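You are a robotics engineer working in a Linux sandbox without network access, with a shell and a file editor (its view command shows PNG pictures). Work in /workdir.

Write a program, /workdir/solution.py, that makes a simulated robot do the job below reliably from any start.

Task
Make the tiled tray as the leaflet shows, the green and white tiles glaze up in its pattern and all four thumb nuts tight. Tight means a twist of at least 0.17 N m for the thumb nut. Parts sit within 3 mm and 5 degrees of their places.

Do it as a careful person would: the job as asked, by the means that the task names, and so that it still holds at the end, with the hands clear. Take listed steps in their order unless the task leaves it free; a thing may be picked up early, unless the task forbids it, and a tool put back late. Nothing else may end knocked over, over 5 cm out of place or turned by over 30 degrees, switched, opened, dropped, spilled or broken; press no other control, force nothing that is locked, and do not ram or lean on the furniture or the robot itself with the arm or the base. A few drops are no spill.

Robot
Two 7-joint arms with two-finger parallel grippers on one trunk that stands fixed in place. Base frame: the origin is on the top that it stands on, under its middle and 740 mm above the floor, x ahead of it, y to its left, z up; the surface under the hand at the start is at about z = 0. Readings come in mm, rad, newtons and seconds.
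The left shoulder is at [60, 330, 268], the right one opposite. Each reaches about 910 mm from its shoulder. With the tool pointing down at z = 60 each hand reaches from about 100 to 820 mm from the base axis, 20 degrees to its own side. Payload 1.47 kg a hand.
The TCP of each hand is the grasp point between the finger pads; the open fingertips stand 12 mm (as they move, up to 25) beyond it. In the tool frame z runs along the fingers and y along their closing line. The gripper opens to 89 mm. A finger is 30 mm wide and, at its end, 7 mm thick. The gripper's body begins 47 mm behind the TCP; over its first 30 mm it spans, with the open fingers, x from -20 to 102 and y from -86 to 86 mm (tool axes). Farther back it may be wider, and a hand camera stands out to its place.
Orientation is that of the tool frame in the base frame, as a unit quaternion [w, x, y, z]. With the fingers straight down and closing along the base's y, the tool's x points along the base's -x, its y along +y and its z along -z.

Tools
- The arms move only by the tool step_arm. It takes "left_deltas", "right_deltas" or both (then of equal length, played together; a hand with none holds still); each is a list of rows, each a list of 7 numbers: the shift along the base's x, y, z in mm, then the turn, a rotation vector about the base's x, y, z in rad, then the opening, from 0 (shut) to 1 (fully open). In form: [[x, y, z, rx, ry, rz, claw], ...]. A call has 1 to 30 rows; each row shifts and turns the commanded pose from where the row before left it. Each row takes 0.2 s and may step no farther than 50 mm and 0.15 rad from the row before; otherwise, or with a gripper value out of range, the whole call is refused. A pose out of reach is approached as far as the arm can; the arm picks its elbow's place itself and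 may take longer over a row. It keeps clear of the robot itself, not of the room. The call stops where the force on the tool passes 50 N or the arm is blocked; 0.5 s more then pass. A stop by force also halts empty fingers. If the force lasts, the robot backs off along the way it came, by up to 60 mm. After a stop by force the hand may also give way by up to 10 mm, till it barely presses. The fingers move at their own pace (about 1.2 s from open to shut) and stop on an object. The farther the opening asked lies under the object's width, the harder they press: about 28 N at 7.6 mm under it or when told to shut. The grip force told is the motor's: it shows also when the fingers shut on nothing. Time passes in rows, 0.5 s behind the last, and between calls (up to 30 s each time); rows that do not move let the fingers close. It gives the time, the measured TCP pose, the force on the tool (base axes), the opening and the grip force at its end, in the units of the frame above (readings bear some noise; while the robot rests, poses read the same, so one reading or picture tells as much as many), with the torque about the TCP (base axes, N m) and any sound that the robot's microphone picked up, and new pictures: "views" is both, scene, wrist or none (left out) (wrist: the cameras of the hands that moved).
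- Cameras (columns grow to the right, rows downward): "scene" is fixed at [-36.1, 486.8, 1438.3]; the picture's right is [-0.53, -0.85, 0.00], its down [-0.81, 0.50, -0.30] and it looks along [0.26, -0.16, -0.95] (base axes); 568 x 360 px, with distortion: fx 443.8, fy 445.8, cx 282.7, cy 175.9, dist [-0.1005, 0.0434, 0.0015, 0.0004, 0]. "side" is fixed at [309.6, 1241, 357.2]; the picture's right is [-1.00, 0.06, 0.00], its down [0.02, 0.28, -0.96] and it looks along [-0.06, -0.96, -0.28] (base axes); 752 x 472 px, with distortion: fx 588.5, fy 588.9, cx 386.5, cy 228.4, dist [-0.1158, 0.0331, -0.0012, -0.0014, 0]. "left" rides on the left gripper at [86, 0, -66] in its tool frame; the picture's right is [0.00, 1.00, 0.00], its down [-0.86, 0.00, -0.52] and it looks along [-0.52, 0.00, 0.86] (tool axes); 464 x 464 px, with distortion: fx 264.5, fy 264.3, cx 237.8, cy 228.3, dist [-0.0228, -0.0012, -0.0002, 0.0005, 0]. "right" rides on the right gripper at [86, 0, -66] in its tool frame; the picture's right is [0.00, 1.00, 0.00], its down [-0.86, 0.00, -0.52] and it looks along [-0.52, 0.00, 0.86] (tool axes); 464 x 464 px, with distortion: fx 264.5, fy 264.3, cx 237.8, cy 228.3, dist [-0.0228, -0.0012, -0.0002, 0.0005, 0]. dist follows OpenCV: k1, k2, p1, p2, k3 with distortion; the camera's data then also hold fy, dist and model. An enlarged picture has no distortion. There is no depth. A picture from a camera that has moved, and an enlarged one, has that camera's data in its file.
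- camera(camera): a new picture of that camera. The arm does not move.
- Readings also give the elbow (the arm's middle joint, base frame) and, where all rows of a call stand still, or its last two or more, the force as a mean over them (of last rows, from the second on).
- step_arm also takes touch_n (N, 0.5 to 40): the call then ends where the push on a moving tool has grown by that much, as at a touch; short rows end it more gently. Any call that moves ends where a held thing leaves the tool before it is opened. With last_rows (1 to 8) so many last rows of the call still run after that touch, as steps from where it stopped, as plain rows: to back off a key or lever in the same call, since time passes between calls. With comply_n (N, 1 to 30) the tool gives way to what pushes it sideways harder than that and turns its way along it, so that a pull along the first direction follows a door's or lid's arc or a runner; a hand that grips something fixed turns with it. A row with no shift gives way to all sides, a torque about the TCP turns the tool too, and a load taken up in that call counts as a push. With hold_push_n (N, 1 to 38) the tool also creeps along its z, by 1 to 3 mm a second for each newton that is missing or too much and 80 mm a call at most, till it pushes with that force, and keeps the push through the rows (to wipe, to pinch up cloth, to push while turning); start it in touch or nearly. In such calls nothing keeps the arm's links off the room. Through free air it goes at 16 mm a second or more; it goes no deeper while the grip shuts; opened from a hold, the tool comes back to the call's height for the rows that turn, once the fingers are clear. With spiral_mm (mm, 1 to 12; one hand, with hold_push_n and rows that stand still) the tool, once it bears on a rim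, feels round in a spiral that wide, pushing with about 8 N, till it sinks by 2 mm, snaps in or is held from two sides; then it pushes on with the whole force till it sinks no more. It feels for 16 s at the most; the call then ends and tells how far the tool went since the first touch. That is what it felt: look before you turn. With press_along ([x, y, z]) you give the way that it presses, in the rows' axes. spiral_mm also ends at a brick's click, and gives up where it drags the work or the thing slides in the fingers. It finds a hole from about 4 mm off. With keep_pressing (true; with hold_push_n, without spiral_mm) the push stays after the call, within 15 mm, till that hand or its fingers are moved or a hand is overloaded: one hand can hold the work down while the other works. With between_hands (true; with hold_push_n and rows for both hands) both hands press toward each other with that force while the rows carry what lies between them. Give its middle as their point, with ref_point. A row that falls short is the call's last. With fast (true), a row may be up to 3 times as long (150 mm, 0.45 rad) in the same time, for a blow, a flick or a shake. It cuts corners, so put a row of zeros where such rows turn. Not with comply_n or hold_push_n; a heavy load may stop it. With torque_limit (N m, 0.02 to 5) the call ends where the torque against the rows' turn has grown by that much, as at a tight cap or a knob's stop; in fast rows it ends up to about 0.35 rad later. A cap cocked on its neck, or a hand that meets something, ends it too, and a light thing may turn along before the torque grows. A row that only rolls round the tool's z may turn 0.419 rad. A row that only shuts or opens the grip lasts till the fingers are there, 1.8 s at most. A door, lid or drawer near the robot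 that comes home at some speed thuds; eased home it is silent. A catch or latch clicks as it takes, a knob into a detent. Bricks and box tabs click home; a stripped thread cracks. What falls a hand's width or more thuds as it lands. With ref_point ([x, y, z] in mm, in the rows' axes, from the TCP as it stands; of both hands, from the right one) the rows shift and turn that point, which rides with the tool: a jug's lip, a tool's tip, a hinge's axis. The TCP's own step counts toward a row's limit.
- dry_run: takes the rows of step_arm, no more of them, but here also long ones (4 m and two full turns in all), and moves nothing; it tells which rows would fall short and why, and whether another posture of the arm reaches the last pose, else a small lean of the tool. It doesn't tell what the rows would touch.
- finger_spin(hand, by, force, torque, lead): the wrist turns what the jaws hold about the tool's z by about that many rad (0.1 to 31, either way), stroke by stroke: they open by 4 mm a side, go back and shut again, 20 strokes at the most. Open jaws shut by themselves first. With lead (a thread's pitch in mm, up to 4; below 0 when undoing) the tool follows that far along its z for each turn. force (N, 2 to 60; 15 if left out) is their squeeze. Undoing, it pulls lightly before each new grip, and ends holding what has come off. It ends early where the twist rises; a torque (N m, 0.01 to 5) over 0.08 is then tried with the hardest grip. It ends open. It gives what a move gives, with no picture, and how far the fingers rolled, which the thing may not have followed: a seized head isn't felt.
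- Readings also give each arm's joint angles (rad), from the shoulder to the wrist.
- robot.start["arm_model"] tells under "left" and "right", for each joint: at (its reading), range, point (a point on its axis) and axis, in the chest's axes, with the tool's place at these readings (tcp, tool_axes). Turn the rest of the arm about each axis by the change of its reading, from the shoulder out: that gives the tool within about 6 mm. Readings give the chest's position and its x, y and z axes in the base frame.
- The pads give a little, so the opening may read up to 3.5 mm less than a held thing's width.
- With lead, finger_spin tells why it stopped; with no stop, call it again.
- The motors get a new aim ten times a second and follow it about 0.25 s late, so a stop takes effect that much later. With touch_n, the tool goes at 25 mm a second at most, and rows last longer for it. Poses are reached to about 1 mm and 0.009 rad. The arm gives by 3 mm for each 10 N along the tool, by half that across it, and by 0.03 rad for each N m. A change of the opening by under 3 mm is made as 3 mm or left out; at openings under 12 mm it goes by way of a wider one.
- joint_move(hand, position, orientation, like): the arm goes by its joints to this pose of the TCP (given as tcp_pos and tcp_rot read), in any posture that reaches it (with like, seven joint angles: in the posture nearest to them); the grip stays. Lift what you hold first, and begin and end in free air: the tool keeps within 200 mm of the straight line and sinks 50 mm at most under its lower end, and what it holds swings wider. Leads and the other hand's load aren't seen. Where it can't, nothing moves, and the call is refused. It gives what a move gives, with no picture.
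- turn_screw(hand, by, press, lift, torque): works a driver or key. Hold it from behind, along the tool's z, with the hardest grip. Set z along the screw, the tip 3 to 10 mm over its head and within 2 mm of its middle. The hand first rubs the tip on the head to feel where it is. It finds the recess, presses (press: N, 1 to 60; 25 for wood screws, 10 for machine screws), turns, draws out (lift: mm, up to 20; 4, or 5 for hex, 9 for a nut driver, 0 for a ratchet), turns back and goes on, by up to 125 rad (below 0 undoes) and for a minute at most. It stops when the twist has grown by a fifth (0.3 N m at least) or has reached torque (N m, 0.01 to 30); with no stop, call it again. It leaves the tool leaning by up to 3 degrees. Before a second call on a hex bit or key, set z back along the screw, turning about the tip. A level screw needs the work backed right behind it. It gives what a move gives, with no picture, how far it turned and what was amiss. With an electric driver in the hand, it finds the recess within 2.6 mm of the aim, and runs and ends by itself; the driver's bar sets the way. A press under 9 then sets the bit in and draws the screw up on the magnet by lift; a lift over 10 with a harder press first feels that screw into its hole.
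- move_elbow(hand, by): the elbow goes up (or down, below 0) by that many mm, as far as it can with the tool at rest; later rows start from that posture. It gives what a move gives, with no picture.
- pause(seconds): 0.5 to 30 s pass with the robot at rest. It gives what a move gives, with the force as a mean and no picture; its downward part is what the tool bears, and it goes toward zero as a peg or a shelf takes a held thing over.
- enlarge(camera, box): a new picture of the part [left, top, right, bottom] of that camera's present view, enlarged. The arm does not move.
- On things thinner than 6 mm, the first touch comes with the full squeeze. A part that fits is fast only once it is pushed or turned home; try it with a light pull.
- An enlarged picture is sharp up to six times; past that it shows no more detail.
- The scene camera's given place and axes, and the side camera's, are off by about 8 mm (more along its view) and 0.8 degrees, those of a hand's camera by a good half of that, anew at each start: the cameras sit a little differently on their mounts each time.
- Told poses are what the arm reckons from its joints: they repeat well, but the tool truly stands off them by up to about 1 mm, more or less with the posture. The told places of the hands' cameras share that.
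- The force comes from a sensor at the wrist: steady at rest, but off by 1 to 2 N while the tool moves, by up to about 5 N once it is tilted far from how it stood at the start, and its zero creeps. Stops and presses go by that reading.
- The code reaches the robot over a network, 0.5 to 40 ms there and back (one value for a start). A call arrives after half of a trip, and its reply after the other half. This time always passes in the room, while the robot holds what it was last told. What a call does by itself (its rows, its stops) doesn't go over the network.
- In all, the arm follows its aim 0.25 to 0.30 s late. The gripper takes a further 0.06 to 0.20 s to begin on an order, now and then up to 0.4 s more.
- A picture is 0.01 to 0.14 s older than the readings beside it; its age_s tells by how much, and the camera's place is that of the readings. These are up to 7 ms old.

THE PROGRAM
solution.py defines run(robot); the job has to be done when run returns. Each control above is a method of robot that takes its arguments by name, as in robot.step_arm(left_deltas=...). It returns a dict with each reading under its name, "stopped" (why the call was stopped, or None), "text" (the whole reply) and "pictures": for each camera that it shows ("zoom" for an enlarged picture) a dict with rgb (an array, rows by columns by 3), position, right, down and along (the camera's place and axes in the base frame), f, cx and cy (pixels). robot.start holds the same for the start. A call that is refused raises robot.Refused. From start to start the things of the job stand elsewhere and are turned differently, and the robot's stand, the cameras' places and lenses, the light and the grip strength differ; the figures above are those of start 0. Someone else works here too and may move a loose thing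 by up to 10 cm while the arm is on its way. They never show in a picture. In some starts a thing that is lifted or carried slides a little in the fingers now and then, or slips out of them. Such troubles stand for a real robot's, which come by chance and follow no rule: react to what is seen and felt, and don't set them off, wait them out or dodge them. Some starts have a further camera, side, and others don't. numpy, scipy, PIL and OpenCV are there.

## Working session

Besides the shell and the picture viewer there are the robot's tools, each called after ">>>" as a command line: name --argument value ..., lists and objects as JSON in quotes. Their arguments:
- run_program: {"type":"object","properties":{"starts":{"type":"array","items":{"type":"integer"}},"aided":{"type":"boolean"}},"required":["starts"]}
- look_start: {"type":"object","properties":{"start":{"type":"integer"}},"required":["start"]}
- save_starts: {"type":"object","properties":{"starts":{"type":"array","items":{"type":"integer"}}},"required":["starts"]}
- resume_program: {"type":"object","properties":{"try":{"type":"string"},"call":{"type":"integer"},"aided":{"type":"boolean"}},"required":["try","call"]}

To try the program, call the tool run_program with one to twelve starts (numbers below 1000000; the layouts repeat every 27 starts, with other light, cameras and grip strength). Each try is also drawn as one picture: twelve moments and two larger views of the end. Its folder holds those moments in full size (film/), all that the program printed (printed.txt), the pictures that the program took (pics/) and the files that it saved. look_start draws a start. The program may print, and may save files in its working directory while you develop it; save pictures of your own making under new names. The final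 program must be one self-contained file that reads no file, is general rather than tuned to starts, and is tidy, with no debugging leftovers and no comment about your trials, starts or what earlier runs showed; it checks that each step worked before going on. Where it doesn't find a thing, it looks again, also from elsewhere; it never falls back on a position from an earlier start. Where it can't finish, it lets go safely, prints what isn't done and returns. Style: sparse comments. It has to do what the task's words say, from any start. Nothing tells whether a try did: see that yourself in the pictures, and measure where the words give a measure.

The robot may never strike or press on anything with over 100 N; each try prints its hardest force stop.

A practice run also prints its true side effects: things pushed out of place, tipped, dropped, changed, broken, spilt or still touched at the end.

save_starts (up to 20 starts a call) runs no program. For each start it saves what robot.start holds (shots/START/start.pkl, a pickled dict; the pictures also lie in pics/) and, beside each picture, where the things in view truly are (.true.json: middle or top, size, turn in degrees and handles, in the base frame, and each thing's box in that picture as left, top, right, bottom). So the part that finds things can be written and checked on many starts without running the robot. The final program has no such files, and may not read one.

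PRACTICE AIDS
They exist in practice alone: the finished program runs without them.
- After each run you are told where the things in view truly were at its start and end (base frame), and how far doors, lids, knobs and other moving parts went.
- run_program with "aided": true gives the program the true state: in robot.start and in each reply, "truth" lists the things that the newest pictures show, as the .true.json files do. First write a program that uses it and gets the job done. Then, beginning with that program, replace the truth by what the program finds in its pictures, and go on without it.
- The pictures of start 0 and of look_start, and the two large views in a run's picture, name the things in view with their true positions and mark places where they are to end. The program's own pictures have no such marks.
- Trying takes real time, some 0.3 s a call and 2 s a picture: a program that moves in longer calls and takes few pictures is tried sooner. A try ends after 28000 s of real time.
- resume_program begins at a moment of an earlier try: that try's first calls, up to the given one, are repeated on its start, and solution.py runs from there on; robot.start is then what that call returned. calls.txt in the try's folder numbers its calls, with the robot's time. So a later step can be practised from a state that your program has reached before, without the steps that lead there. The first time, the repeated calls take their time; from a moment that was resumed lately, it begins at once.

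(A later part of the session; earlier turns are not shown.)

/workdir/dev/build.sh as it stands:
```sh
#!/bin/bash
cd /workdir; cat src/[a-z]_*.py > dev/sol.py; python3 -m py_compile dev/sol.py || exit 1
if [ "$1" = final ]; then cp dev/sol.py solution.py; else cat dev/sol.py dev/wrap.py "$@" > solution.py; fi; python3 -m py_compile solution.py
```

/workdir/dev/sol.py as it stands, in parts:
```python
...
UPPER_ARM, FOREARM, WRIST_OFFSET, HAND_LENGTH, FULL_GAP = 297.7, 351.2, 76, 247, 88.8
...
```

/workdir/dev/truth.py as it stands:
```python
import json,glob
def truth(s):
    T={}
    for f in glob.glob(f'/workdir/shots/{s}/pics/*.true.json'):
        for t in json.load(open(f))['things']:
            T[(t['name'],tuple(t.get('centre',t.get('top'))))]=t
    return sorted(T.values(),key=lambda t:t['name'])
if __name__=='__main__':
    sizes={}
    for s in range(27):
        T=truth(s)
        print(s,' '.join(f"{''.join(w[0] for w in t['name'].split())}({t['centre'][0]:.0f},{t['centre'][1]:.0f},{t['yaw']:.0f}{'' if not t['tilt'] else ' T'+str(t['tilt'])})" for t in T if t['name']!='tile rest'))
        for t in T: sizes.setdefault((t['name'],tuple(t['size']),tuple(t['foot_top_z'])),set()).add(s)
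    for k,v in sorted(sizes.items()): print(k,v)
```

```bash
cd /workdir && cat > /tmp/e3.py <<'E'
import sys; sys.path.insert(0,'/workdir/dev'); from ed import Ed
Ed('c').r("20, 0.6, 0.4)","20, 0.6, 0.35)").w()
Ed('e').r("(FULL_GAP, 5, 40, range(4))","(FULL_GAP, 10, 40, range(4))").w()
E
python3 /tmp/e3.py && echo "DEV.update(cap=14)" > dev/full.py && dev/build.sh dev/full.py && cd dev && STEPS=4 timeout 500 python3 fake.py 0 2>&1 | tail -5
```

```text
0 sim 256 real 26 cpu 27 placed 4 tight 0 
```

>>> run_program --starts '[27,35,38,41,42,45,51,53,29,32,36,50]'

```text
start 27: the program ran to its end; ended at 1472 s after 662 calls; force stops 0; side effects: none; picture: runs/022_start27/film.png
truly, at the start (base frame, mm): tray board middle [320.0, 306.0, 19.0], turned -99.0 degrees; long rail middle [243.0, -48.0, 10.0], turned -89.0 degrees; short rail middle [409.0, 14.0, 10.0], turned -67.0 degrees; long rail middle [286.0, -6.0, 10.0], turned -89.0 degrees; short rail middle [627.0, -28.0, 10.0], turned 96.0 degrees; white tile middle [412.0, 584.0, 17.0], turned -6.0 degrees; white tile middle [274.0, 664.0, 17.0], turned -32.0 degrees; green tile middle [188.0, 525.0, 17.0], turned -32.0 degrees; green tile middle [231.0, 594.0, 17.0], turned -32.0 degrees; green tile middle [404.0, 502.0, 17.0], turned -6.0 degrees; green tile middle [420.0, 665.0, 17.0], turned -6.0 degrees; thumb nut middle [113.0, 64.0, 8.0], turned 66.0 degrees; thumb nut middle [109.0, -14.0, 8.0], turned 20.0 degrees; thumb nut middle [480.0, 332.0, 8.0], turned 32.0 degrees; thumb nut middle [484.0, 264.0, 8.0], turned 22.0 degrees; tile rest middle [412.0, 584.0, 6.0], turned -96.0 degrees
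truly, at the end (base frame, mm): tray board middle [348.0, 279.0, 19.0], turned -99.0 degrees; long rail middle [433.0, 265.0, 20.0], turned 81.0 degrees; short rail middle [366.0, 388.0, 20.0], turned -9.0 degrees; long rail middle [263.0, 292.0, 20.0], turned -99.0 degrees; short rail middle [331.0, 169.0, 20.0], turned -9.0 degrees; white tile middle [369.0, 250.0, 15.0], turned -7.0 degrees; white tile middle [327.0, 308.0, 15.0], turned 173.0 degrees; green tile middle [363.0, 200.0, 15.0], turned 172.0 degrees; green tile middle [334.0, 359.0, 15.0], turned -8.0 degrees; green tile middle [290.0, 236.0, 15.0], turned 81.0 degrees; green tile middle [406.0, 322.0, 15.0], turned -98.0 degrees; thumb nut middle [281.0, 402.0, 38.0], turned 95.0 degrees; thumb nut middle [246.0, 183.0, 38.0], turned -3.0 degrees; thumb nut middle [451.0, 375.0, 38.0], turned 129.0 degrees; thumb nut middle [415.0, 155.0, 38.0], turned 145.0 degrees; leaflet middle [677.0, 339.0, 133.0], turned -92.0 degrees
sim 1472 real 2112 cpu 103 placed 14 tight 4 57:part slipped out of fingers

start 35: the program ran to its end; ended at 1577 s after 679 calls; force stops 0; side effects: none; picture: runs/022_start35/film.png
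truly, at the start (base frame, mm): tray board middle [408.0, 207.0, 19.0], turned -52.0 degrees; long rail middle [8.0, 164.0, 10.0], turned 50.0 degrees; short rail middle [114.0, 136.0, 10.0], turned 61.0 degrees; long rail middle [140.0, 38.0, 10.0], turned -136.0 degrees; short rail middle [261.0, -92.0, 10.0], turned -135.0 degrees; white tile middle [634.0, 340.0, 17.0], turned -25.0 degrees; white tile middle [589.0, 520.0, 17.0], turned -56.0 degrees; green tile middle [453.0, 428.0, 17.0], turned -56.0 degrees; green tile middle [521.0, 474.0, 17.0], turned -56.0 degrees; green tile middle [599.0, 266.0, 17.0], turned -25.0 degrees; green tile middle [669.0, 414.0, 17.0], turned -25.0 degrees; thumb nut middle [394.0, 14.0, 8.0], turned -180.0 degrees; thumb nut middle [214.0, -259.0, 8.0], turned -86.0 degrees; thumb nut middle [399.0, -45.0, 8.0], turned -148.0 degrees; thumb nut middle [324.0, 68.0, 8.0], turned -76.0 degrees; leaflet middle [623.0, -31.0, 133.0], turned -130.0 degrees
truly, at the end (base frame, mm): tray board middle [404.0, 211.0, 19.0], turned -52.0 degrees; long rail middle [472.0, 265.0, 20.0], turned 128.0 degrees; short rail middle [336.0, 298.0, 20.0], turned -142.0 degrees; long rail middle [337.0, 157.0, 20.0], turned -51.0 degrees; short rail middle [474.0, 124.0, 20.0], turned 38.0 degrees; white tile middle [368.0, 216.0, 15.0], turned 39.0 degrees; white tile middle [439.0, 208.0, 15.0], turned -142.0 degrees; green tile middle [397.0, 140.0, 15.0], turned -51.0 degrees; green tile middle [338.0, 255.0, 15.0], turned 40.0 degrees; green tile middle [413.0, 284.0, 15.0], turned -52.0 degrees; green tile middle [473.0, 169.0, 15.0], turned 39.0 degrees; thumb nut middle [268.0, 245.0, 38.0], turned -80.0 degrees; thumb nut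 middle [403.0, 352.0, 38.0], turned 20.0 degrees; thumb nut middle [406.0, 71.0, 38.0], turned -165.0 degrees; thumb nut middle [540.0, 178.0, 38.0], turned 17.0 degrees; tile rest middle [634.0, 340.0, 6.0], turned -115.0 degrees
sim 1577 real 2332 cpu 80 placed 14 tight 4 128:part slipped out of fingers | 274:part slipped out of fingers | 298:part slipped out of fingers

start 38: the program ran to its end; ended at 1543 s after 711 calls; force stops 0; side effects: none; picture: runs/022_start38/film.png
truly, at the start (base frame, mm): tray board middle [325.0, -200.0, 19.0], turned -90.0 degrees; long rail middle [139.0, -299.0, 10.0], turned 93.0 degrees; short rail middle [207.0, -598.0, 10.0], turned 100.0 degrees; long rail middle [369.0, -497.0, 10.0], turned -82.0 degrees; short rail middle [505.0, -276.0, 10.0], turned -87.0 degrees; white tile middle [430.0, 122.0, 17.0], turned 5.0 degrees; white tile middle [233.0, 186.0, 17.0], turned -27.0 degrees; green tile middle [159.0, 39.0, 17.0], turned -27.0 degrees; green tile middle [196.0, 112.0, 17.0], turned -27.0 degrees; green tile middle [437.0, 41.0, 17.0], turned 5.0 degrees; green tile middle [423.0, 204.0, 17.0], turned 5.0 degrees; thumb nut middle [455.0, -220.0, 8.0], turned 86.0 degrees; thumb nut middle [453.0, -351.0, 8.0], turned 80.0 degrees; thumb nut middle [229.0, -365.0, 8.0], turned -78.0 degrees; thumb nut middle [654.0, -519.0, 8.0], turned -78.0 degrees; tile rest middle [430.0, 122.0, 6.0], turned -85.0 degrees
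truly, at the end (base frame, mm): tray board middle [326.0, -143.0, 19.0], turned -89.0 degrees; long rail middle [413.0, -142.0, 20.0], turned -89.0 degrees; short rail middle [328.0, -254.0, 20.0], turned -179.0 degrees; long rail middle [239.0, -144.0, 20.0], turned 91.0 degrees; short rail middle [325.0, -31.0, 20.0], turned 1.0 degrees; white tile middle [301.0, -117.0, 15.0], turned 0.0 degrees; white tile middle [353.0, -168.0, 15.0], turned 1.0 degrees; green tile middle [277.0, -195.0, 15.0], turned -89.0 degrees; green tile middle [354.0, -219.0, 15.0], turned 1.0 degrees; green tile middle [301.0, -67.0, 15.0], turned -179.0 degrees; green tile middle [378.0, -91.0, 15.0], turned -90.0 degrees; thumb nut middle [413.0, -253.0, 38.0], turned 127.0 degrees; thumb nut middle [241.0, -255.0, 38.0], turned -171.0 degrees; thumb nut middle [239.0, -33.0, 38.0], turned 6.0 degrees; thumb nut middle [411.0, -31.0, 38.0], turned 165.0 degrees; tile rest middle [430.0, 122.0, 6.0], turned -85.0 degrees
sim 1543 real 2221 cpu 121 placed 14 tight 4 71:left hand did not get to its aim | 110:part slipped out of fingers

start 41: the program ran to its end; ended at 6118 s after 1456 calls; force stops 0; side effects: none; picture: runs/022_start41/film.png
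truly, at the start (base frame, mm): tray board middle [378.0, 315.0, 19.0], turned -98.0 degrees; long rail middle [409.0, -172.0, 10.0], turned 169.0 degrees; short rail middle [176.0, -119.0, 10.0], turned -71.0 degrees; long rail middle [197.0, 168.0, 10.0], turned -99.0 degrees; short rail middle [355.0, -10.0, 10.0], turned -96.0 degrees; white tile middle [449.0, 625.0, 17.0], turned -10.0 degrees; white tile middle [171.0, 578.0, 17.0], turned -2.0 degrees; green tile middle [165.0, 414.0, 17.0], turned -2.0 degrees; green tile middle [168.0, 496.0, 17.0], turned -2.0 degrees; green tile middle [435.0, 544.0, 17.0], turned -10.0 degrees; green tile middle [463.0, 706.0, 17.0], turned -10.0 degrees; thumb nut middle [300.0, -62.0, 8.0], turned -54.0 degrees; thumb nut middle [425.0, 117.0, 8.0], turned 3.0 degrees; thumb nut middle [566.0, 166.0, 8.0], turned -29.0 degrees; thumb nut middle [429.0, -109.0, 8.0], turned 61.0 degrees; leaflet middle [643.0, 424.0, 133.0], turned -83.0 degrees
truly, at the end (base frame, mm): tray board middle [347.0, 241.0, 19.0], turned -116.0 degrees; long rail middle [269.0, 279.0, 20.0], turned 64.0 degrees; short rail middle [298.0, 141.0, 20.0], turned -26.0 degrees; long rail middle [425.0, 203.0, 20.0], turned -116.0 degrees; short rail middle [396.0, 341.0, 20.0], turned -26.0 degrees; white tile middle [335.0, 275.0, 15.0], turned 154.0 degrees; white tile middle [358.0, 206.0, 15.0], turned -26.0 degrees; green tile middle [337.0, 161.0, 15.0], turned -26.0 degrees; green tile middle [356.0, 319.0, 15.0], turned -26.0 degrees; green tile middle [280.0, 218.0, 15.0], turned 64.0 degrees; green tile middle [415.0, 263.0, 15.0], turned -116.0 degrees; thumb nut middle [376.0, 104.0, 38.0], turned -9.0 degrees; thumb nut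 middle [317.0, 378.0, 38.0], turned 43.0 degrees; thumb nut middle [221.0, 178.0, 38.0], turned 28.0 degrees; thumb nut middle [472.0, 304.0, 38.0], turned 52.0 degrees; leaflet middle [643.0, 424.0, 133.0], turned -83.0 degrees
", line 1712, in insist
    return action(*arguments)
  File "solution.py", line 1831, in build
    if len(MISHAPS) > DEV.get('cap', 99): raise RuntimeError('cap')
                                          ^^^^^^^^^^^^^^^^^^^^^^^^^
RuntimeError: cap

sim 6118 real 9648 cpu 111 placed 14 tight 3 53:left hand did not get to its aim | 508:thumb nut does not get tight | 601:thumb nut does not get tight | 660:thumb nut does not get tight | 719:thumb nut does not get tight | 776:thumb nut does not get tight | 833:thumb nut does not get tight | 898:left hand did not get to its aim | 995:thumb nut

start 42: the program ran to its end; ended at 1539 s after 684 calls; force stops 0; side effects: none; picture: runs/022_start42/film.png
truly, at the start (base frame, mm): tray board middle [420.0, 119.0, 19.0], turned -139.0 degrees; long rail middle [105.0, 158.0, 10.0], turned 131.0 degrees; short rail middle [178.0, -16.0, 10.0], turned -135.0 degrees; long rail middle [351.0, -237.0, 10.0], turned 69.0 degrees; short rail middle [251.0, -84.0, 10.0], turned 22.0 degrees; white tile middle [666.0, 343.0, 17.0], turned -38.0 degrees; white tile middle [578.0, 521.0, 17.0], turned -68.0 degrees; green tile middle [426.0, 460.0, 17.0], turned -68.0 degrees; green tile middle [502.0, 490.0, 17.0], turned -68.0 degrees; green tile middle [615.0, 279.0, 17.0], turned -38.0 degrees; green tile middle [717.0, 407.0, 17.0], turned -38.0 degrees; thumb nut middle [229.0, 352.0, 8.0], turned 32.0 degrees; thumb nut middle [253.0, 219.0, 8.0], turned -1.0 degrees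; thumb nut middle [95.0, 5.0, 8.0], turned -121.0 degrees; thumb nut middle [197.0, 291.0, 8.0], turned 84.0 degrees; leaflet middle [679.0, 7.0, 133.0], turned -125.0 degrees
truly, at the end (base frame, mm): tray board middle [395.0, 122.0, 19.0], turned -139.0 degrees; long rail middle [339.0, 188.0, 20.0], turned -139.0 degrees; short rail middle [312.0, 50.0, 20.0], turned -49.0 degrees; long rail middle [452.0, 57.0, 20.0], turned 41.0 degrees; short rail middle [480.0, 195.0, 20.0], turned -49.0 degrees; white tile middle [399.0, 159.0, 15.0], turned -49.0 degrees; white tile middle [394.0, 87.0, 15.0], turned 129.0 degrees; green tile middle [325.0, 128.0, 15.0], turned 42.0 degrees; green tile middle [436.0, 192.0, 15.0], turned 131.0 degrees; green tile middle [466.0, 118.0, 15.0], turned -139.0 degrees; green tile middle [356.0, 53.0, 15.0], turned 131.0 degrees; thumb nut middle [367.0, -15.0, 38.0], turned -3.0 degrees; thumb nut middle [423.0, 260.0, 38.0], turned 68.0 degrees; thumb nut middle [255.0, 115.0, 38.0], turned 156.0 degrees; thumb nut middle [535.0, 129.0, 38.0], turned -124.0 degrees; cactus middle [209.0, -421.0, 81.0], turned -5.0 degrees
sim 1539 real 2217 cpu 101 placed 14 tight 4 70:part slipped out of fingers | 450:thumb nut is no longer where it was | 456:thumb nut is no longer where it was

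start 45: the program ran to its end; ended at 1551 s after 721 calls; force stops 0; side effects: none; picture: runs/022_start45/film.png
truly, at the start (base frame, mm): tray board middle [261.0, 202.0, 19.0], turned 92.0 degrees; long rail middle [238.0, -103.0, 10.0], turned -96.0 degrees; short rail middle [503.0, -222.0, 10.0], turned -60.0 degrees; long rail middle [316.0, -139.0, 10.0], turned -96.0 degrees; short rail middle [448.0, 162.0, 10.0], turned 86.0 degrees; white tile middle [381.0, 480.0, 17.0], turned -7.0 degrees; white tile middle [250.0, 551.0, 17.0], turned -12.0 degrees; green tile middle [216.0, 391.0, 17.0], turned -12.0 degrees; green tile middle [233.0, 471.0, 17.0], turned -12.0 degrees; green tile middle [371.0, 399.0, 17.0], turned -7.0 degrees; green tile middle [392.0, 561.0, 17.0], turned -7.0 degrees; thumb nut middle [370.0, -34.0, 8.0], turned -4.0 degrees; thumb nut middle [504.0, 122.0, 8.0], turned -13.0 degrees; thumb nut middle [136.0, -157.0, 8.0], turned 111.0 degrees; thumb nut middle [396.0, -90.0, 8.0], turned 178.0 degrees; leaflet middle [658.0, 174.0, 133.0], turned -87.0 degrees
truly, at the end (base frame, mm): tray board middle [229.0, 27.0, 19.0], turned 86.0 degrees; long rail middle [315.0, 21.0, 20.0], turned 86.0 degrees; short rail middle [221.0, -85.0, 20.0], turned 176.0 degrees; long rail middle [142.0, 32.0, 20.0], turned -94.0 degrees; short rail middle [236.0, 138.0, 20.0], turned 176.0 degrees; white tile middle [206.0, 53.0, 15.0], turned -4.0 degrees; white tile middle [253.0, -1.0, 15.0], turned -4.0 degrees; green tile middle [250.0, -51.0, 15.0], turned 177.0 degrees; green tile middle [209.0, 104.0, 15.0], turned -3.0 degrees; green tile middle [175.0, -22.0, 15.0], turned -94.0 degrees; green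 tile middle [283.0, 73.0, 15.0], turned -94.0 degrees; thumb nut middle [307.0, -90.0, 38.0], turned 7.0 degrees; thumb nut middle [321.0, 132.0, 38.0], turned 81.0 degrees; thumb nut middle [136.0, -79.0, 38.0], turned 3.0 degrees; thumb nut middle [150.0, 143.0, 38.0], turned -120.0 degrees; tile rest middle [233.0, 471.0, 6.0], turned -102.0 degrees
sim 1551 real 2236 cpu 98 placed 14 tight 4 75:part slipped out of fingers

start 51: the program ran to its end; ended at 1817 s after 831 calls; force stops 0; side effects: none; picture: runs/022_start51/film.png
truly, at the start (base frame, mm): tray board middle [300.0, 207.0, 19.0], turned -88.0 degrees; long rail middle [186.0, -177.0, 10.0], turned 125.0 degrees; short rail middle [438.0, 137.0, 10.0], turned 82.0 degrees; long rail middle [328.0, -101.0, 10.0], turned -94.0 degrees; short rail middle [581.0, -103.0, 10.0], turned -98.0 degrees; white tile middle [391.0, 523.0, 17.0], turned 29.0 degrees; white tile middle [183.0, 564.0, 17.0], turned 10.0 degrees; green tile middle [211.0, 402.0, 17.0], turned 10.0 degrees; green tile middle [197.0, 483.0, 17.0], turned 10.0 degrees; green tile middle [431.0, 451.0, 17.0], turned 29.0 degrees; green tile middle [352.0, 596.0, 17.0], turned 29.0 degrees; thumb nut middle [274.0, 5.0, 8.0], turned 127.0 degrees; thumb nut middle [117.0, 102.0, 8.0], turned -48.0 degrees; thumb nut middle [500.0, -225.0, 8.0], turned -71.0 degrees; thumb nut middle [217.0, 39.0, 8.0], turned 91.0 degrees; leaflet middle [601.0, 232.0, 133.0], turned -90.0 degrees
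truly, at the end (base frame, mm): tray board middle [302.0, 93.0, 19.0], turned -90.0 degrees; long rail middle [215.0, 93.0, 20.0], turned 90.0 degrees; short rail middle [302.0, 203.0, 20.0], turned 0.0 degrees; long rail middle [388.0, 92.0, 20.0], turned 90.0 degrees; short rail middle [301.0, -19.0, 20.0], turned 0.0 degrees; white tile middle [328.0, 67.0, 15.0], turned 0.0 degrees; white tile middle [278.0, 118.0, 15.0], turned 0.0 degrees; green tile middle [277.0, 169.0, 15.0], turned 0.0 degrees; green tile middle [252.0, 42.0, 15.0], turned -90.0 degrees; green tile middle [328.0, 16.0, 15.0], turned 180.0 degrees; green tile middle [354.0, 144.0, 15.0], turned 90.0 degrees; thumb nut middle [388.0, -18.0, 38.0], turned -165.0 degrees; thumb nut middle [216.0, -18.0, 38.0], turned 8.0 degrees; thumb nut middle [388.0, 204.0, 38.0], turned -107.0 degrees; thumb nut middle [216.0, 204.0, 38.0], turned 87.0 degrees; leaflet middle [601.0, 232.0, 133.0], turned -90.0 degrees
sim 1817 real 2557 cpu 130 placed 14 tight 4 83:fingers missed thumb nut | 130:part slipped out of fingers | 179:right hand did not get to its aim | 442:fingers missed green tile | 468:part slipped out of fingers

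start 53: the program ran to its end; ended at 1362 s after 595 calls; force stops 0; side effects: none; picture: runs/022_start53/film.png
truly, at the start (base frame, mm): tray board middle [263.0, 135.0, 19.0], turned -176.0 degrees; long rail middle [220.0, -132.0, 10.0], turned -88.0 degrees; short rail middle [107.0, -92.0, 10.0], turned 85.0 degrees; long rail middle [292.0, -205.0, 10.0], turned -92.0 degrees; short rail middle [397.0, -226.0, 10.0], turned 103.0 degrees; white tile middle [460.0, 418.0, 17.0], turned 12.0 degrees; white tile middle [269.0, 468.0, 17.0], turned 7.0 degrees; green tile middle [288.0, 305.0, 17.0], turned 7.0 degrees; green tile middle [279.0, 387.0, 17.0], turned 7.0 degrees; green tile middle [477.0, 338.0, 17.0], turned 12.0 degrees; green tile middle [442.0, 498.0, 17.0], turned 12.0 degrees; thumb nut middle [585.0, -258.0, 8.0], turned -85.0 degrees; thumb nut middle [510.0, -265.0, 8.0], turned 95.0 degrees; thumb nut middle [342.0, -22.0, 8.0], turned -150.0 degrees; thumb nut middle [479.0, -150.0, 8.0], turned -157.0 degrees; tile rest middle [460.0, 418.0, 6.0], turned -78.0 degrees
truly, at the end (base frame, mm): tray board middle [264.0, 45.0, 19.0], turned -175.0 degrees; long rail middle [257.0, 132.0, 20.0], turned -175.0 degrees; short rail middle [153.0, 36.0, 20.0], turned 95.0 degrees; long rail middle [272.0, -40.0, 20.0], turned -175.0 degrees; short rail middle [375.0, 55.0, 20.0], turned -85.0 degrees; white tile middle [287.0, 73.0, 15.0], turned 95.0 degrees; white tile middle [241.0, 19.0, 15.0], turned -85.0 degrees; green tile middle [190.0, 14.0, 15.0], turned 95.0 degrees; green tile middle [338.0, 77.0, 15.0], turned -85.0 degrees; green tile middle [320.0, -1.0, 15.0], turned 5.0 degrees; green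 tile middle [209.0, 92.0, 15.0], turned 5.0 degrees; thumb nut middle [382.0, -31.0, 38.0], turned 136.0 degrees; thumb nut middle [367.0, 141.0, 38.0], turned -114.0 degrees; thumb nut middle [161.0, -50.0, 38.0], turned -141.0 degrees; thumb nut middle [146.0, 121.0, 38.0], turned -73.0 degrees; tile rest middle [460.0, 418.0, 6.0], turned -78.0 degrees
sim 1362 real 1963 cpu 67 placed 14 tight 4 95:right hand did not get to its aim

start 29: the program ran to its end; ended at 1757 s after 719 calls; force stops 0; side effects: none; picture: runs/022_start29/film.png
truly, at the start (base frame, mm): tray board middle [334.0, 306.0, 19.0], turned -139.0 degrees; long rail middle [246.0, -1.0, 10.0], turned -72.0 degrees; short rail middle [338.0, -6.0, 10.0], turned -89.0 degrees; long rail middle [71.0, 136.0, 10.0], turned -91.0 degrees; short rail middle [392.0, 9.0, 10.0], turned -91.0 degrees; white tile middle [408.0, 599.0, 17.0], turned 9.0 degrees; white tile middle [162.0, 682.0, 17.0], turned 37.0 degrees; green tile middle [260.0, 551.0, 17.0], turned 37.0 degrees; green tile middle [211.0, 616.0, 17.0], turned 37.0 degrees; green tile middle [421.0, 518.0, 17.0], turned 9.0 degrees; green tile middle [395.0, 680.0, 17.0], turned 9.0 degrees; thumb nut middle [417.0, -118.0, 8.0], turned 60.0 degrees; thumb nut middle [486.0, 83.0, 8.0], turned 53.0 degrees; thumb nut middle [531.0, 103.0, 8.0], turned 113.0 degrees; thumb nut middle [627.0, 81.0, 8.0], turned -94.0 degrees; tile rest middle [408.0, 599.0, 6.0], turned -81.0 degrees
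truly, at the end (base frame, mm): tray board middle [248.0, 129.0, 19.0], turned -139.0 degrees; long rail middle [305.0, 64.0, 20.0], turned 41.0 degrees; short rail middle [165.0, 56.0, 20.0], turned -49.0 degrees; long rail middle [192.0, 193.0, 20.0], turned -139.0 degrees; short rail middle [332.0, 201.0, 20.0], turned -49.0 degrees; white tile middle [247.0, 94.0, 15.0], turned -49.0 degrees; white tile middle [251.0, 165.0, 15.0], turned 131.0 degrees; green tile middle [289.0, 197.0, 15.0], turned -50.0 degrees; green tile middle [321.0, 123.0, 15.0], turned 41.0 degrees; green tile middle [208.0, 60.0, 15.0], turned -49.0 degrees; green tile middle [178.0, 134.0, 15.0], turned -139.0 degrees; thumb nut middle [276.0, 267.0, 38.0], turned 164.0 degrees; thumb nut middle [221.0, -9.0, 38.0], turned 108.0 degrees; thumb nut middle [389.0, 137.0, 38.0], turned -174.0 degrees; thumb nut middle [108.0, 121.0, 38.0], turned -92.0 degrees; leaflet middle [627.0, 375.0, 133.0], turned -96.0 degrees
sim 1757 real 2607 cpu 96 placed 14 tight 4 93:part slipped out of fingers

start 32: the program ran to its end; ended at 485 s after 260 calls; force stops 1, the hardest at 60 N; side effects: gr pink cactus was pushed out of place; picture: runs/022_start32/film.png
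truly, at the start (base frame, mm): tray board middle [253.0, 343.0, 19.0], turned 10.0 degrees; long rail middle [85.0, 187.0, 10.0], turned -178.0 degrees; short rail middle [192.0, -101.0, 10.0], turned 78.0 degrees; long rail middle [437.0, -157.0, 10.0], turned -100.0 degrees; short rail middle [99.0, 39.0, 10.0], turned 93.0 degrees; white tile middle [339.0, 619.0, 17.0], turned -12.0 degrees; white tile middle [33.0, 666.0, 17.0], turned 27.0 degrees; green tile middle [108.0, 520.0, 17.0], turned 27.0 degrees; green tile middle [70.0, 593.0, 17.0], turned 27.0 degrees; green tile middle [321.0, 539.0, 17.0], turned -12.0 degrees; green tile middle [356.0, 699.0, 17.0], turned -12.0 degrees; thumb nut middle [396.0, 121.0, 8.0], turned 111.0 degrees; thumb nut middle [364.0, -122.0, 8.0], turned 116.0 degrees; thumb nut middle [221.0, 121.0, 8.0], turned -148.0 degrees; thumb nut middle [282.0, 41.0, 8.0], turned -162.0 degrees; tile rest middle [70.0, 593.0, 6.0], turned -63.0 degrees
truly, at the end (base frame, mm): tray board middle [276.0, 42.0, 19.0], turned 14.0 degrees; long rail middle [593.0, -179.0, 10.0], turned -28.0 degrees; short rail middle [584.0, -52.0, 10.0], turned -12.0 degrees; long rail middle [295.0, -42.0, 20.0], turned -166.0 degrees; short rail middle [99.0, 39.0, 10.0], turned 93.0 degrees; white tile middle [339.0, 619.0, 17.0], turned -12.0 degrees; white tile middle [33.0, 666.0, 17.0], turned 27.0 degrees; green tile middle [108.0, 520.0, 17.0], turned 27.0 degrees; green tile middle [70.0, 593.0, 17.0], turned 27.0 degrees; green tile middle [321.0, 539.0, 17.0], turned -12.0 degrees; green tile middle [356.0, 699.0, 17.0], turned -12.0 degrees; thumb nut middle [593.0, -114.0, 8.0], turned 17.0 degrees; thumb nut middle [364.0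, -122.0, 8.0], turned 116.0 degrees; thumb nut middle [528.0, -85.0, 8.0], turned 178.0 degrees; thumb nut middle [318.0, -174.0, 8.0], turned -163.0 degrees; cactus middle [679.0, -160.0, 81.0], turned 49.0 degrees
The tray is not finished: there is no room to put the long rail down. Still to be fitted: long rail, white tile, white tile, green tile, green tile, green tile, green tile, short rail, short rail, thumb nut, thumb nut, thumb nut, thumb nut.
The hands may not be clear: there is no room to put the long rail down.
sim 485 real 605 cpu 81 placed 1 tight 0 98:left hand did not get to its aim | 162:part slipped out of fingers | 244:there is no room to put long rail down | 245:there is no room to put long rail down | 246:there is no room to put long rail down | 247:there is no room to put long rail down | 248:there is no room to put long rail down | 249

start 36: the program ran to its end; ended at 1944 s after 880 calls; force stops 0; side effects: none; picture: runs/022_start36/film.png
truly, at the start (base frame, mm): tray board middle [458.0, -159.0, 19.0], turned -1.0 degrees; long rail middle [743.0, -115.0, 10.0], turned -1.0 degrees; short rail middle [684.0, -244.0, 10.0], turned -146.0 degrees; long rail middle [778.0, -55.0, 10.0], turned 169.0 degrees; short rail middle [845.0, 33.0, 10.0], turned -172.0 degrees; white tile middle [284.0, 61.0, 17.0], turned 112.0 degrees; white tile middle [54.0, -153.0, 17.0], turned 108.0 degrees; green tile middle [210.0, -103.0, 17.0], turned 108.0 degrees; green tile middle [132.0, -128.0, 17.0], turned 108.0 degrees; green tile middle [360.0, 92.0, 17.0], turned 112.0 degrees; green tile middle [208.0, 29.0, 17.0], turned 112.0 degrees; thumb nut middle [582.0, 5.0, 8.0], turned 33.0 degrees; thumb nut middle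 [478.0, 29.0, 8.0], turned -30.0 degrees; thumb nut middle [822.0, 186.0, 8.0], turned -11.0 degrees; thumb nut middle [746.0, 158.0, 8.0], turned 131.0 degrees; leaflet middle [421.0, 314.0, 133.0], turned -12.0 degrees
truly, at the end (base frame, mm): tray board middle [461.0, -160.0, 19.0], turned -2.0 degrees; long rail middle [459.0, -246.0, 20.0], turned 178.0 degrees; short rail middle [572.0, -162.0, 20.0], turned -92.0 degrees; long rail middle [464.0, -73.0, 20.0], turned -2.0 degrees; short rail middle [349.0, -157.0, 20.0], turned 88.0 degrees; white tile middle [435.0, -184.0, 15.0], turned 88.0 degrees; white tile middle [487.0, -135.0, 15.0], turned -92.0 degrees; green tile middle [511.0, -211.0, 15.0], turned -2.0 degrees; green tile middle [537.0, -137.0, 15.0], turned -92.0 degrees; green tile middle [384.0, -183.0, 15.0], turned 88.0 degrees; green tile middle [411.0, -106.0, 15.0], turned -1.0 degrees; thumb nut middle [347.0, -243.0, 38.0], turned 89.0 degrees; thumb nut middle [574.0, -77.0, 38.0], turned -14.0 degrees; thumb nut middle [352.0, -71.0, 38.0], turned 36.0 degrees; thumb nut middle [569.0, -249.0, 38.0], turned 131.0 degrees; leaflet middle [421.0, 314.0, 133.0], turned -12.0 degrees
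sim 1944 real 2662 cpu 190 placed 14 tight 4 55:left hand did not get to its aim | 88:fingers missed long rail | 170:right hand did not get to its aim | 187:right hand did not get to its aim | 197:right hand did not get to its aim | 208:right hand did not get to its aim | 217:right hand did not get to its aim | 228:right hand did not get to it

start 50: the program ran to its end; ended at 2012 s after 900 calls; force stops 0; side effects: none; picture: runs/022_start50/film.png
truly, at the start (base frame, mm): tray board middle [284.0, 308.0, 19.0], turned 158.0 degrees; long rail middle [169.0, 11.0, 10.0], turned 84.0 degrees; short rail middle [351.0, -38.0, 10.0], turned -82.0 degrees; long rail middle [268.0, -36.0, 10.0], turned -84.0 degrees; short rail middle [586.0, -52.0, 10.0], turned 58.0 degrees; white tile middle [449.0, 578.0, 17.0], turned 7.0 degrees; white tile middle [133.0, 660.0, 17.0], turned 36.0 degrees; green tile middle [230.0, 528.0, 17.0], turned 36.0 degrees; green tile middle [182.0, 594.0, 17.0], turned 36.0 degrees; green tile middle [458.0, 497.0, 17.0], turned 7.0 degrees; green tile middle [439.0, 660.0, 17.0], turned 7.0 degrees; thumb nut middle [429.0, -23.0, 8.0], turned -153.0 degrees; thumb nut middle [465.0, -193.0, 8.0], turned -88.0 degrees; thumb nut middle [233.0, 131.0, 8.0], turned -66.0 degrees; thumb nut middle [286.0, 143.0, 8.0], turned 57.0 degrees; tile rest middle [449.0, 578.0, 6.0], turned -83.0 degrees
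truly, at the end (base frame, mm): tray board middle [340.0, 173.0, 19.0], turned 156.0 degrees; long rail middle [376.0, 251.0, 20.0], turned 156.0 degrees; short rail middle [239.0, 220.0, 20.0], turned 65.0 degrees; long rail middle [304.0, 95.0, 20.0], turned 156.0 degrees; short rail middle [442.0, 127.0, 20.0], turned 66.0 degrees; white tile middle [373.0, 186.0, 15.0], turned -114.0 degrees; white tile middle [306.0, 161.0, 15.0], turned 66.0 degrees; green tile middle [315.0, 241.0, 15.0], turned 155.0 degrees; green tile middle [366.0, 105.0, 15.0], turned -24.0 degrees; green tile middle [420.0, 165.0, 15.0], turned -114.0 degrees; green tile middle [259.0, 181.0, 15.0], turned 65.0 degrees; thumb nut middle [477.0, 206.0, 38.0], turned -19.0 degrees; thumb nut middle [275.0, 297.0, 38.0], turned -51.0 degrees; thumb nut middle [203.0, 141.0, 38.0], turned -24.0 degrees; thumb nut middle [406.0, 49.0, 38.0], turned 94.0 degrees; tile rest middle [449.0, 578.0, 6.0], turned -83.0 degrees
sim 2012 real 2806 cpu 112 placed 14 tight 4 90:right hand did not get to its aim | 124:part slipped out of fingers
```

```bash
cd /workdir && ls runs/022_start32 && mkdir -p keep/src_022 && cp src/*.py keep/src_022/ && dev/lg 022_32 40 260 "unwind"
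```

```text
calls.txt
film
film.png
out.txt
pics
printed.txt
rec.pkl
solution.py
states.pkl
41 + new wt(32.0,667.9,12.0|27.2) 
41 + new gt(69.9,594.4,12.0|27.1) 
41 go L (526.2,750.0,300.0|81.0) r627 roll-2.5 rows17 risk 0.17 max 0.17 q35 [-0.1 -0. ] elb 20
43 + new gt(355.1,698.0,12.0|168.1) 
43 go R (256.5,-37.9,300.0|-147.6) r352 roll-0.4 rows12 risk 0.06 max 0.06 q35 [-0.3 -0.1] elb 50
45 + new sr(192.1,-95.6,0.0|78.0) 
45 + new tn(364.8,-116.0,0.0|91.7) 
45 go R (517.4,-135.8,300.0|-169.6) r497 roll-0.2 rows7 risk 0.01 max 0.02 q35 [-0.2 -0.1] elb 24
47 + new lr(440.1,-151.9,0.0|80.0) 
47 move_aside lr(85.0,192.8,0.0|2.4) [b(273.8,300.2,0.0|10.2) b(288.8,255.2,0.0|10.2) b(303.8,210.2,0.0|10.2) b(318.8,165.2,0.0|10.2)]
47 pick R lr(85.0,192.8,0.0|2.4) (-50.9,0.0,31.4|-0.0 t25.8) 3.14 36.00
47 go R (166.4,196.3,94.4|-177.6 t25.8) r537 roll-1.3 rows13 risk 0.18 max 0.18 q35 [-0.5 0. ] elb 7
47 go L (-17.2,661.1,330.0|-151.4) r340 roll-1.3 rows16 risk 0.02 max 0.12 q35 [-0.3 0.2] elb 20
55 touch (142.1,194.3,31.4|-177.5 t25.8) 0 -> -0.40 F[ 0.1 -0.1 0. ] dev[0.4 0.2 4.8] open35.5
57 set_aside R None [b(273.8,300.2,0.0|10.2) b(288.8,255.2,0.0|10.2) b(303.8,210.2,0.0|10.2) b(318.8,165.2,0.0|10.2)]
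58 gauge_load R -> ['0.54/0.55/0.53', '0.54/0.57/0.53', '0.51/0.58/0.52'] grasp(32.2,-0.0,-50.4|0.0 t25.8) 
58 go R (313.4,-64.8,96.1|-117.4 t25.8) r367 roll0.3 rows12 risk 0.00 max 0.21 q35 [-0.1 0.5] elb 16
61 touch (313.4,-64.8,31.4|-117.4 t25.8) 6 -> 0.30 F[0.3 0.2 0.1] dev[-0.1 0.1 -0.8] open18.1
64 move_aside tn(226.7,128.6,0.0|65.1) [b(273.8,300.2,0.0|10.2) b(288.8,255.2,0.0|10.2) b(303.8,210.2,0.0|10.2) b(318.8,165.2,0.0|10.2)]
64 pick R tn(226.7,128.6,0.0|65.1) (0.0,0.0,31.4|-0.0) 3.14 40.00
64 go R (226.7,128.6,101.4|-114.9) r488 roll-0.1 rows5 risk 0.00 max 0.00 q35 [-0.2 -0.1] elb 11
69 touch (219.7,127.0,31.4|-110.9) 0 -> 0.64 F[0.3 0.1 0.2] dev[-1.2 -0.2 2.5] open40.0
71 set_aside R None [b(273.8,300.2,0.0|10.2) b(288.8,255.2,0.0|10.2) b(303.8,210.2,0.0|10.2) b(318.8,165.2,0.0|10.2)]
72 gauge_load R -> ['1.00/0.63/1.01'] grasp(-0.7,-3.7,-32.6|-0.0 t0.6) 
72 go R (531.5,-83.5,90.4|-140.8 t0.6) r532 roll0.2 rows17 risk 0.00 max 0.00 q35 [-0. 0.] elb 1
75 touch (531.5,-83.5,32.6|-140.8 t0.6) 6 -> -0.78 F[0.3 0. 0.3] dev[-0.1 0.6 -1.2] open21.5
78 move_aside tn(398.0,125.8,0.0|108.0) [b(273.8,300.2,0.0|10.2) b(288.8,255.2,0.0|10.2) b(303.8,210.2,0.0|10.2) b(318.8,165.2,0.0|10.2)]
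78 pick R tn(398.0,125.8,0.0|108.0) (0.0,0.0,31.4|-0.0) 4.19 40.00
78 go R (398.0,125.8,101.4|-12.0) r567 roll2.0 rows18 risk 0.05 max 0.05 q35 [-0.3 0.2] elb 33
83 touch (391.9,118.4,31.4|0.5) 0 -> -0.46 F[0.3 0.3 0.3] dev[-0.1 -0.3 -2.5] open40.7
85 set_aside R None [b(273.8,300.2,0.0|10.2) b(288.8,255.2,0.0|10.2) b(303.8,210.2,0.0|10.2) b(318.8,165.2,0.0|10.2)]
86 gauge_load R -> ['0.75/0.59/1.05', '0.93/0.59/1.06'] grasp(0.5,-3.7,-31.2|0.0 t1.6) 
86 go R (593.7,-110.4,89.0|-89.7 t1.6) r577 roll1.2 rows16 risk 0.04 max 0.04 q35 [-0. 0.] elb 3
89 touch (593.7,-110.4,31.2|-89.7 t1.6) 6 -> -0.05 F[0.4 0. 0.5] dev[-0.3 0.5 -6. ] open21.5
92 drag b(258.8,345.2,0.0|10.2) (318.8,165.2,0.0|10.2)
92 go L (298.2,352.3,71.1|100.2) r239 roll-1.5 rows15 risk 0.02 max 0.02 q35 [-0.1 -0. ] elb 9
95 touch (298.2,352.3,22.4|100.2) 4 -> -0.01 F[0.6 0. 0.7] dev[ 1.3 -0. 1.1] open88.8
98 STOP step_arm stopped in row 20 (left hand): the force on the tool passed its limit at 60 N (the readings are from after the stop)
98 MISHAP the left hand did not get to its aim
98 free_hands
101 go L (313.8,306.2,170.0|144.7) r255 roll-0.5 rows6 risk 0.01 max 0.01 q35 [-0.1 -0.1] elb 17
103 track -> False ['0.00/0.95/2.00'] b(258.8,345.2,0.0|10.2) 
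103 relocate_tray
103 go L (323.1,299.9,300.0|144.8) r265 roll-0.5 rows3 risk 0.00 max 0.01 q35 [-0.1 -0.1] elb 21
105 track 20 -> True ['1.00/0.85/0.21'] b(302.9,214.8,0.0|5.4) 
105 go L (313.7,197.7,170.0|122.2) r286 roll-0.5 rows4 risk 0.00 max 0.00 q35 [-0.1 -0. ] elb 17
107 track -> True ['1.00/1.00/0.13'] b(302.5,214.2,0.0|5.4) 
107 move_aside sr(192.1,-95.6,0.0|78.0) [b(302.5,169.2,0.0|5.4) b(302.5,124.2,0.0|5.4) b(302.5,79.2,0.0|5.4) b(302.5,34.2,0.0|5.4)]
107 pick R sr(192.1,-95.6,0.0|78.0) (0.0,0.0,36.4|-0.0) 3.14 36.00
107 go R (192.1,-95.6,106.4|-102.0) r269 roll0.3 rows11 risk 0.15 max 0.15 q35 [-0.3 0.3] elb 39
107 go L (3.2,573.5,330.0|-107.3) r250 roll-0.5 rows17 risk 0.00 max 0.10 q35 [0.1 0. ] elb 9
115 touch (189.4,-95.6,36.4|-101.8) 0 -> -0.50 F[0.6 0. 0.3] dev[ 0.3 -0.4 1.1] open37.7
117 set_aside R None [b(302.5,169.2,0.0|5.4) b(302.5,124.2,0.0|5.4) b(302.5,79.2,0.0|5.4) b(302.5,34.2,0.0|5.4)]
118 gauge_load R -> ['0.94/0.62/0.08'] grasp(-1.0,-3.6,-36.7|-0.0 t0.4) 
118 go R (588.0,-53.3,97.0|167.9 t0.4) r596 roll-0.7 rows15 risk 0.21 max 0.21 q35 [-0.1 -0.1] elb 9
122 touch (588.0,-53.3,36.7|167.9 t0.4) 6 -> 3.35 F[ 0.1 -0.3 0.3] dev[0. 0.5 2.6] open18.1
125 move_aside lr(289.7,-109.9,0.0|-117.4) [b(302.5,169.2,0.0|5.4) b(302.5,124.2,0.0|5.4) b(302.5,79.2,0.0|5.4) b(302.5,34.2,0.0|5.4)]
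125 pick R lr(289.7,-109.9,0.0|-117.4) (0.0,0.0,31.4|-0.0) 0 36.00
125 go R (289.7,-109.9,101.4|-117.4) r318 roll0.3 rows10 risk 0.00 max 0.00 q35 [-0.3 0.2] elb 37
130 touch (285.4,-110.3,31.4|-117.2) 0 -> -0.10 F[ 0.3 -0.2 0.2] dev[0.5 0.1 1.9] open37.4
132 set_aside R None [b(302.5,169.2,0.0|5.4) b(302.5,124.2,0.0|5.4) b(302.5,79.2,0.0|5.4) b(302.5,34.2,0.0|5.4)]
133 gauge_load R -> ['0.93/0.56/3.87'] grasp(3.1,-3.5,-32.1|0.1 t0.6) 
133 go R (-7.1,-113.4,94.5|-177.1 t0.6) r227 roll-1.8 rows12 risk 1.66 max 1.66 q35 [-0.2 -0.1] elb 13
136 touch (-7.1,-113.4,32.1|-177.1 t0.6) 6 -> -1.08 F[ 0.3 0. -0.3] dev[-0.3 1. 2.2] open18.1
139 move_aside tn(283.0,40.1,0.0|-175.2) [b(302.5,169.2,0.0|5.4) b(302.5,124.2,0.0|5.4) b(302.5,79.2,0.0|5.4) b(302.5,34.2,0.0|5.4)]
139 pick R tn(283.0,40.1,0.0|-175.2) (0.0,0.0,31.4|-0.0) 0.52 40.00
139 go R (283.0,40.1,101.4|-145.2) r432 roll-0.4 rows9 risk 0.00 max 2.61 q35 [0.5 0.5] elb 88
144 touch (284.3,47.4,31.4|-159.9) 0 -> -0.46 F[ 0.1 -0.1 0.1] dev[0.3 0.3 3.7] open40.0
146 set_aside R None [b(302.5,169.2,0.0|5.4) b(302.5,124.2,0.0|5.4) b(302.5,79.2,0.0|5.4) b(302.5,34.2,0.0|5.4)]
147 gauge_load R -> ['1.00/0.70/0.96'] grasp(-0.4,-3.7,-32.2|0.0 t0.8) 
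147 go R (320.5,-173.8,90.0|-159.7 t0.8) r304 roll-0.2 rows9 risk 0.01 max 0.01 q35 [-0. -0.] elb 0
150 touch (320.5,-173.8,32.2|-159.7 t0.8) 6 -> -1.02 F[0.3 0. 0.5] dev[1.3 0.9 2. ] open21.8
153 drag b(302.5,214.2,0.0|5.4) (302.5,34.2,0.0|5.4)
153 go R (302.5,214.2,82.4|-84.6) r596 roll0.5 rows11 risk 0.02 max 0.02 q35 [-0.2 -0.1] elb 21
153 go L (-17.2,661.1,330.0|-107.6) r340 roll-0.5 rows2 risk 0.00 max 0.00 q35 [-0.1 -0.1] elb 28
157 touch (302.5,214.2,22.4|-84.6) 4 -> 0.29 F[0.6 0. 0.9] dev[-1. -0.5 -0.3] open88.4
162 STOP step_arm stopped in row 3 (right hand): the held thing left the tool
162 MISHAP the part slipped out of the fingers
162 free_hands
163 go R (320.4,223.7,170.0|-152.1) r612 roll-0.6 rows9 risk 0.04 max 0.04 q35 [ 0.1 -0. ] elb 3
165 track -> False ['0.00/1.00/2.00'] b(302.5,214.2,0.0|5.4) 
165 relocate_tray
165 go R (362.9,163.8,300.0|140.2) r579 roll-1.7 rows9 risk 0.08 max 0.08 q35 [0. 0.] elb 1
167 track 20 -> True ['1.00/0.90/0.28'] b(309.1,43.3,0.0|11.7) 
167 go R (328.5,37.4,170.0|163.1) r455 roll-1.2 rows5 risk 0.02 max 0.05 q35 [-0.2 0.1] elb 12
169 track -> True ['1.00/1.00/0.10'] b(308.2,44.9,0.0|11.7) 
169 drag b(308.2,44.9,0.0|11.7) (278.2,44.9,0.0|11.7)
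169 go R (308.2,44.9,71.5|-168.3) r450 roll-0.8 rows4 risk 0.01 max 0.01 q35 [-0.2 0. ] elb 1
172 touch (308.2,44.9,22.4|-168.3) 4 -> 0.59 F[ 0.2 -0.4 0.7] dev[ 0.2 1. -1.8] open88.4
176 go R (298.0,49.0,170.0|-168.4) r447 roll-0.8 rows3 risk 0.01 max 0.01 q35 [-0.1 0. ] elb 6
178 track -> True ['0.99/1.00/0.12'] b(278.8,48.1,0.0|13.8) 
178 put_in S0
178 pick R lr(440.1,-151.9,0.0|80.0) (-38.0,0.0,31.4|-0.0) 3.14 36.00
178 go R (446.7,-114.4,101.4|-100.0) r443 roll0.9 rows9 risk 0.01 max 0.01 q35 [-0.1 -0. ] elb 0
183 touch (441.3,-116.0,31.4|-99.9) 0 -> -0.10 F[ 0.3 -0.2 0.1] dev[0.5 1. 0.6] open35.9
185 go R (344.6,6.7,95.5|-166.2) r441 roll-0.6 rows9 risk 0.00 max 0.01 q35 [-0.4 0.1] elb 10
187 gauge_load R -> ['0.73/0.71/0.18', '0.73/0.71/0.18', '0.73/0.71/0.18'] grasp(38.6,-3.7,-31.4|-0.1 t0.8) 
187 track -> True ['0.85/0.54/0.18'] b(278.3,48.0,0.0|13.7) 
193 touch (336.6,-30.1,42.0|-166.2 t0.8) 3 -> -0.76 F[ 0.1 -0.1 1.9] dev[-0.3 -0.1 4.2] open18.1
194 gauge_load R -> ['0.75/0.65/0.37', '0.75/0.65/0.38', '0.75/0.65/0.38'] grasp(38.3,-3.7,-31.0|-0.1 t1.2) 
197 go R (294.6,60.0,170.0|-143.6) r455 roll-0.4 rows3 risk 0.00 max 0.00 q35 [-0.2 0. ] elb 3
199 track -> True ['1.00/0.83/0.10'] b(276.1,48.2,0.0|13.8) 
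199 put_in S1
199 move_aside lr(-10.5,-109.1,0.0|-176.9) [[R (-38.0,0.0,31.4|-0.0)]]
199 pick L lr(-10.5,-109.1,0.0|-176.9) (86.1,0.0,30.6|-0.0 t14.3) 3.14 36.00
199 go L (92.8,-103.5,98.4|3.1 t14.3) r435 roll-1.6 rows34 risk 1.75 max 1.75 q35 [-0.1 -0.1] elb 23
199 go R (384.8,-229.5,330.0|174.8) r340 roll-0.4 rows9 risk 0.00 max 0.00 q35 [-0.1 0. ] elb 1
206 touch (75.0,-108.8,30.6|2.8 t14.3) 0 -> -0.11 F[ 0.5 -0.2 0.1] dev[0.9 0.1 5.4] open35.5
208 set_aside L [[R (-38.0,0.0,31.4|-0.0)]] []
209 gauge_load L -> ['0.99/0.38/2.34'] grasp(-78.1,0.8,-50.0|-0.2 t14.1) 
209 go L (363.9,-212.3,96.0|33.4 t14.1) r622 roll-1.5 rows15 risk 2.24 max 2.24 q35 [ 1.2 -0. ] elb 73
209 go R (298.8,-256.1,330.0|174.8) r250 roll-0.4 rows2 risk 0.04 max 0.04 q35 [-0.4 -0.2] elb 69
213 touch (363.9,-212.3,29.5|33.4 t14.1) 6 -> 1.32 F[ 0.6 -0.1 1.5] dev[-0.3 -0. 5.3] open18.1
216 move_aside lr(289.7,-260.6,0.0|33.4) [[R (-38.0,0.0,31.4|-0.0)]]
216 pick R lr(289.7,-260.6,0.0|33.4) (-90.8,0.0,31.4|-0.0 t25.8) 3.14 36.00
216 go R (391.0,-193.8,94.4|-146.6 t25.8) r358 roll0.2 rows13 risk 0.00 max 1.13 q35 [-0.3 -0.2] elb 94
216 go L (3.2,573.5,330.0|-151.4) r250 roll-1.3 rows32 risk 0.02 max 0.02 q35 [ 0.7 -0.3] elb 94
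225 touch (370.2,-203.9,31.4|-146.3 t25.8) 0 -> 0.10 F[ 0.3 -0.3 0.3] dev[0.1 0. 0.7] open35.9
227 set_aside R [[R (-38.0,0.0,31.4|-0.0)]] []
228 gauge_load R -> ['0.62/0.41/2.39', '0.44/0.60/1.91', '0.47/0.58/1.64'] grasp(68.1,0.0,-67.8|-0.0 t25.8) 
228 go R (508.5,-129.9,98.1|-26.2 t25.8) r491 roll2.3 rows19 risk 0.59 max 4.71 q35 [-0.5 -0. ] elb 17
231 touch (508.5,-129.9,31.4|-26.2 t25.8) 6 -> 0.60 F[0.8 0. 0.5] dev[ 0.9 -0.7 -1.5] open18.5
234 move_aside lr(591.0,-170.8,0.0|-26.3) [[R (-38.0,0.0,31.4|-0.0)]]
234 pick R lr(591.0,-170.8,0.0|-26.3) (-86.1,0.0,30.6|-0.0 t14.3) 0 36.00
236 go R (498.3,-125.0,98.4|-26.3 t14.3) r484 roll2.2 rows2 risk 0.05 max 0.05 q35 [-0.4 -0.6] elb 5
241 touch (515.2,-137.8,30.6|-27.2 t14.3) 0 -> -0.01 F[ 0.7 -0.1 0.3] dev[ 0.6 0.2 -4. ] open34.4
243 set_aside R [[R (-38.0,0.0,31.4|-0.0)]] []
244 gauge_load R -> ['0.98/0.51/1.19'] grasp(73.9,-3.7,-50.4|-0.2 t13.8) 
244 MISHAP there is no room to put the long rail down
244 free_hands
244 set_aside R
245 gauge_load R -> ['0.99/0.51/1.17'] grasp(73.3,-3.8,-49.9|-0.2 t14.0) 
245 MISHAP there is no room to put the long rail down
245 free_hands
245 set_aside R
246 gauge_load R -> ['0.97/0.50/1.17'] grasp(73.0,-3.7,-49.6|-0.2 t14.1) 
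246 MISHAP there is no room to put the long rail down
246 free_hands
246 set_aside R
247 gauge_load R -> ['0.97/0.50/1.17'] grasp(72.8,-3.7,-49.4|-0.3 t14.1) 
247 MISHAP there is no room to put the long rail down
247 free_hands
247 set_aside R
248 gauge_load R -> ['0.97/0.50/1.17'] grasp(72.7,-3.7,-49.4|-0.2 t14.2) 
248 MISHAP there is no room to put the long rail down
248 free_hands
248 set_aside R
249 gauge_load R -> ['0.97/0.50/1.17'] grasp(72.9,-3.7,-49.6|-0.2 t14.1) 
249 MISHAP there is no room to put the long rail down
249 free_hands
249 set_aside R
250 gauge_load R -> ['0.97/0.50/1.17'] grasp(72.8,-3.7,-49.5|-0.2 t14.1) 
250 MISHAP there is no room to put the long rail down
250 free_hands
250 set_aside R
251 gauge_load R -> ['0.99/0.50/1.17'] grasp(73.2,-3.7,-49.9|-0.2 t14.0) 
251 MISHAP there is no room to put the long rail down
251 free_hands
251 set_aside R
252 gauge_load R -> ['0.97/0.50/1.17'] grasp(72.7,-3.7,-49.4|-0.2 t14.2) 
252 MISHAP there is no room to put the long rail down
252 free_hands
252 set_aside R
253 gauge_load R -> ['0.97/0.50/1.17'] grasp(72.6,-3.7,-49.3|-0.2 t14.2) 
253 MISHAP there is no room to put the long rail down
253 free_hands
253 set_aside R
254 gauge_load R -> ['0.97/0.50/1.14'] grasp(72.5,-3.7,-49.1|-0.2 t14.2) 
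254 MISHAP there is no room to put the long rail down
254 free_hands
254 set_aside R
255 gauge_load R -> ['0.97/0.50/1.15'] grasp(72.7,-3.7,-49.4|-0.2 t14.2) 
255 MISHAP there is no room to put the long rail down
255 free_hands
255 set_aside R
256 gauge_load R -> ['0.97/0.50/1.16'] grasp(72.9,-3.7,-49.6|-0.2 t14.1) 
256 MISHAP there is no room to put the long rail down
```

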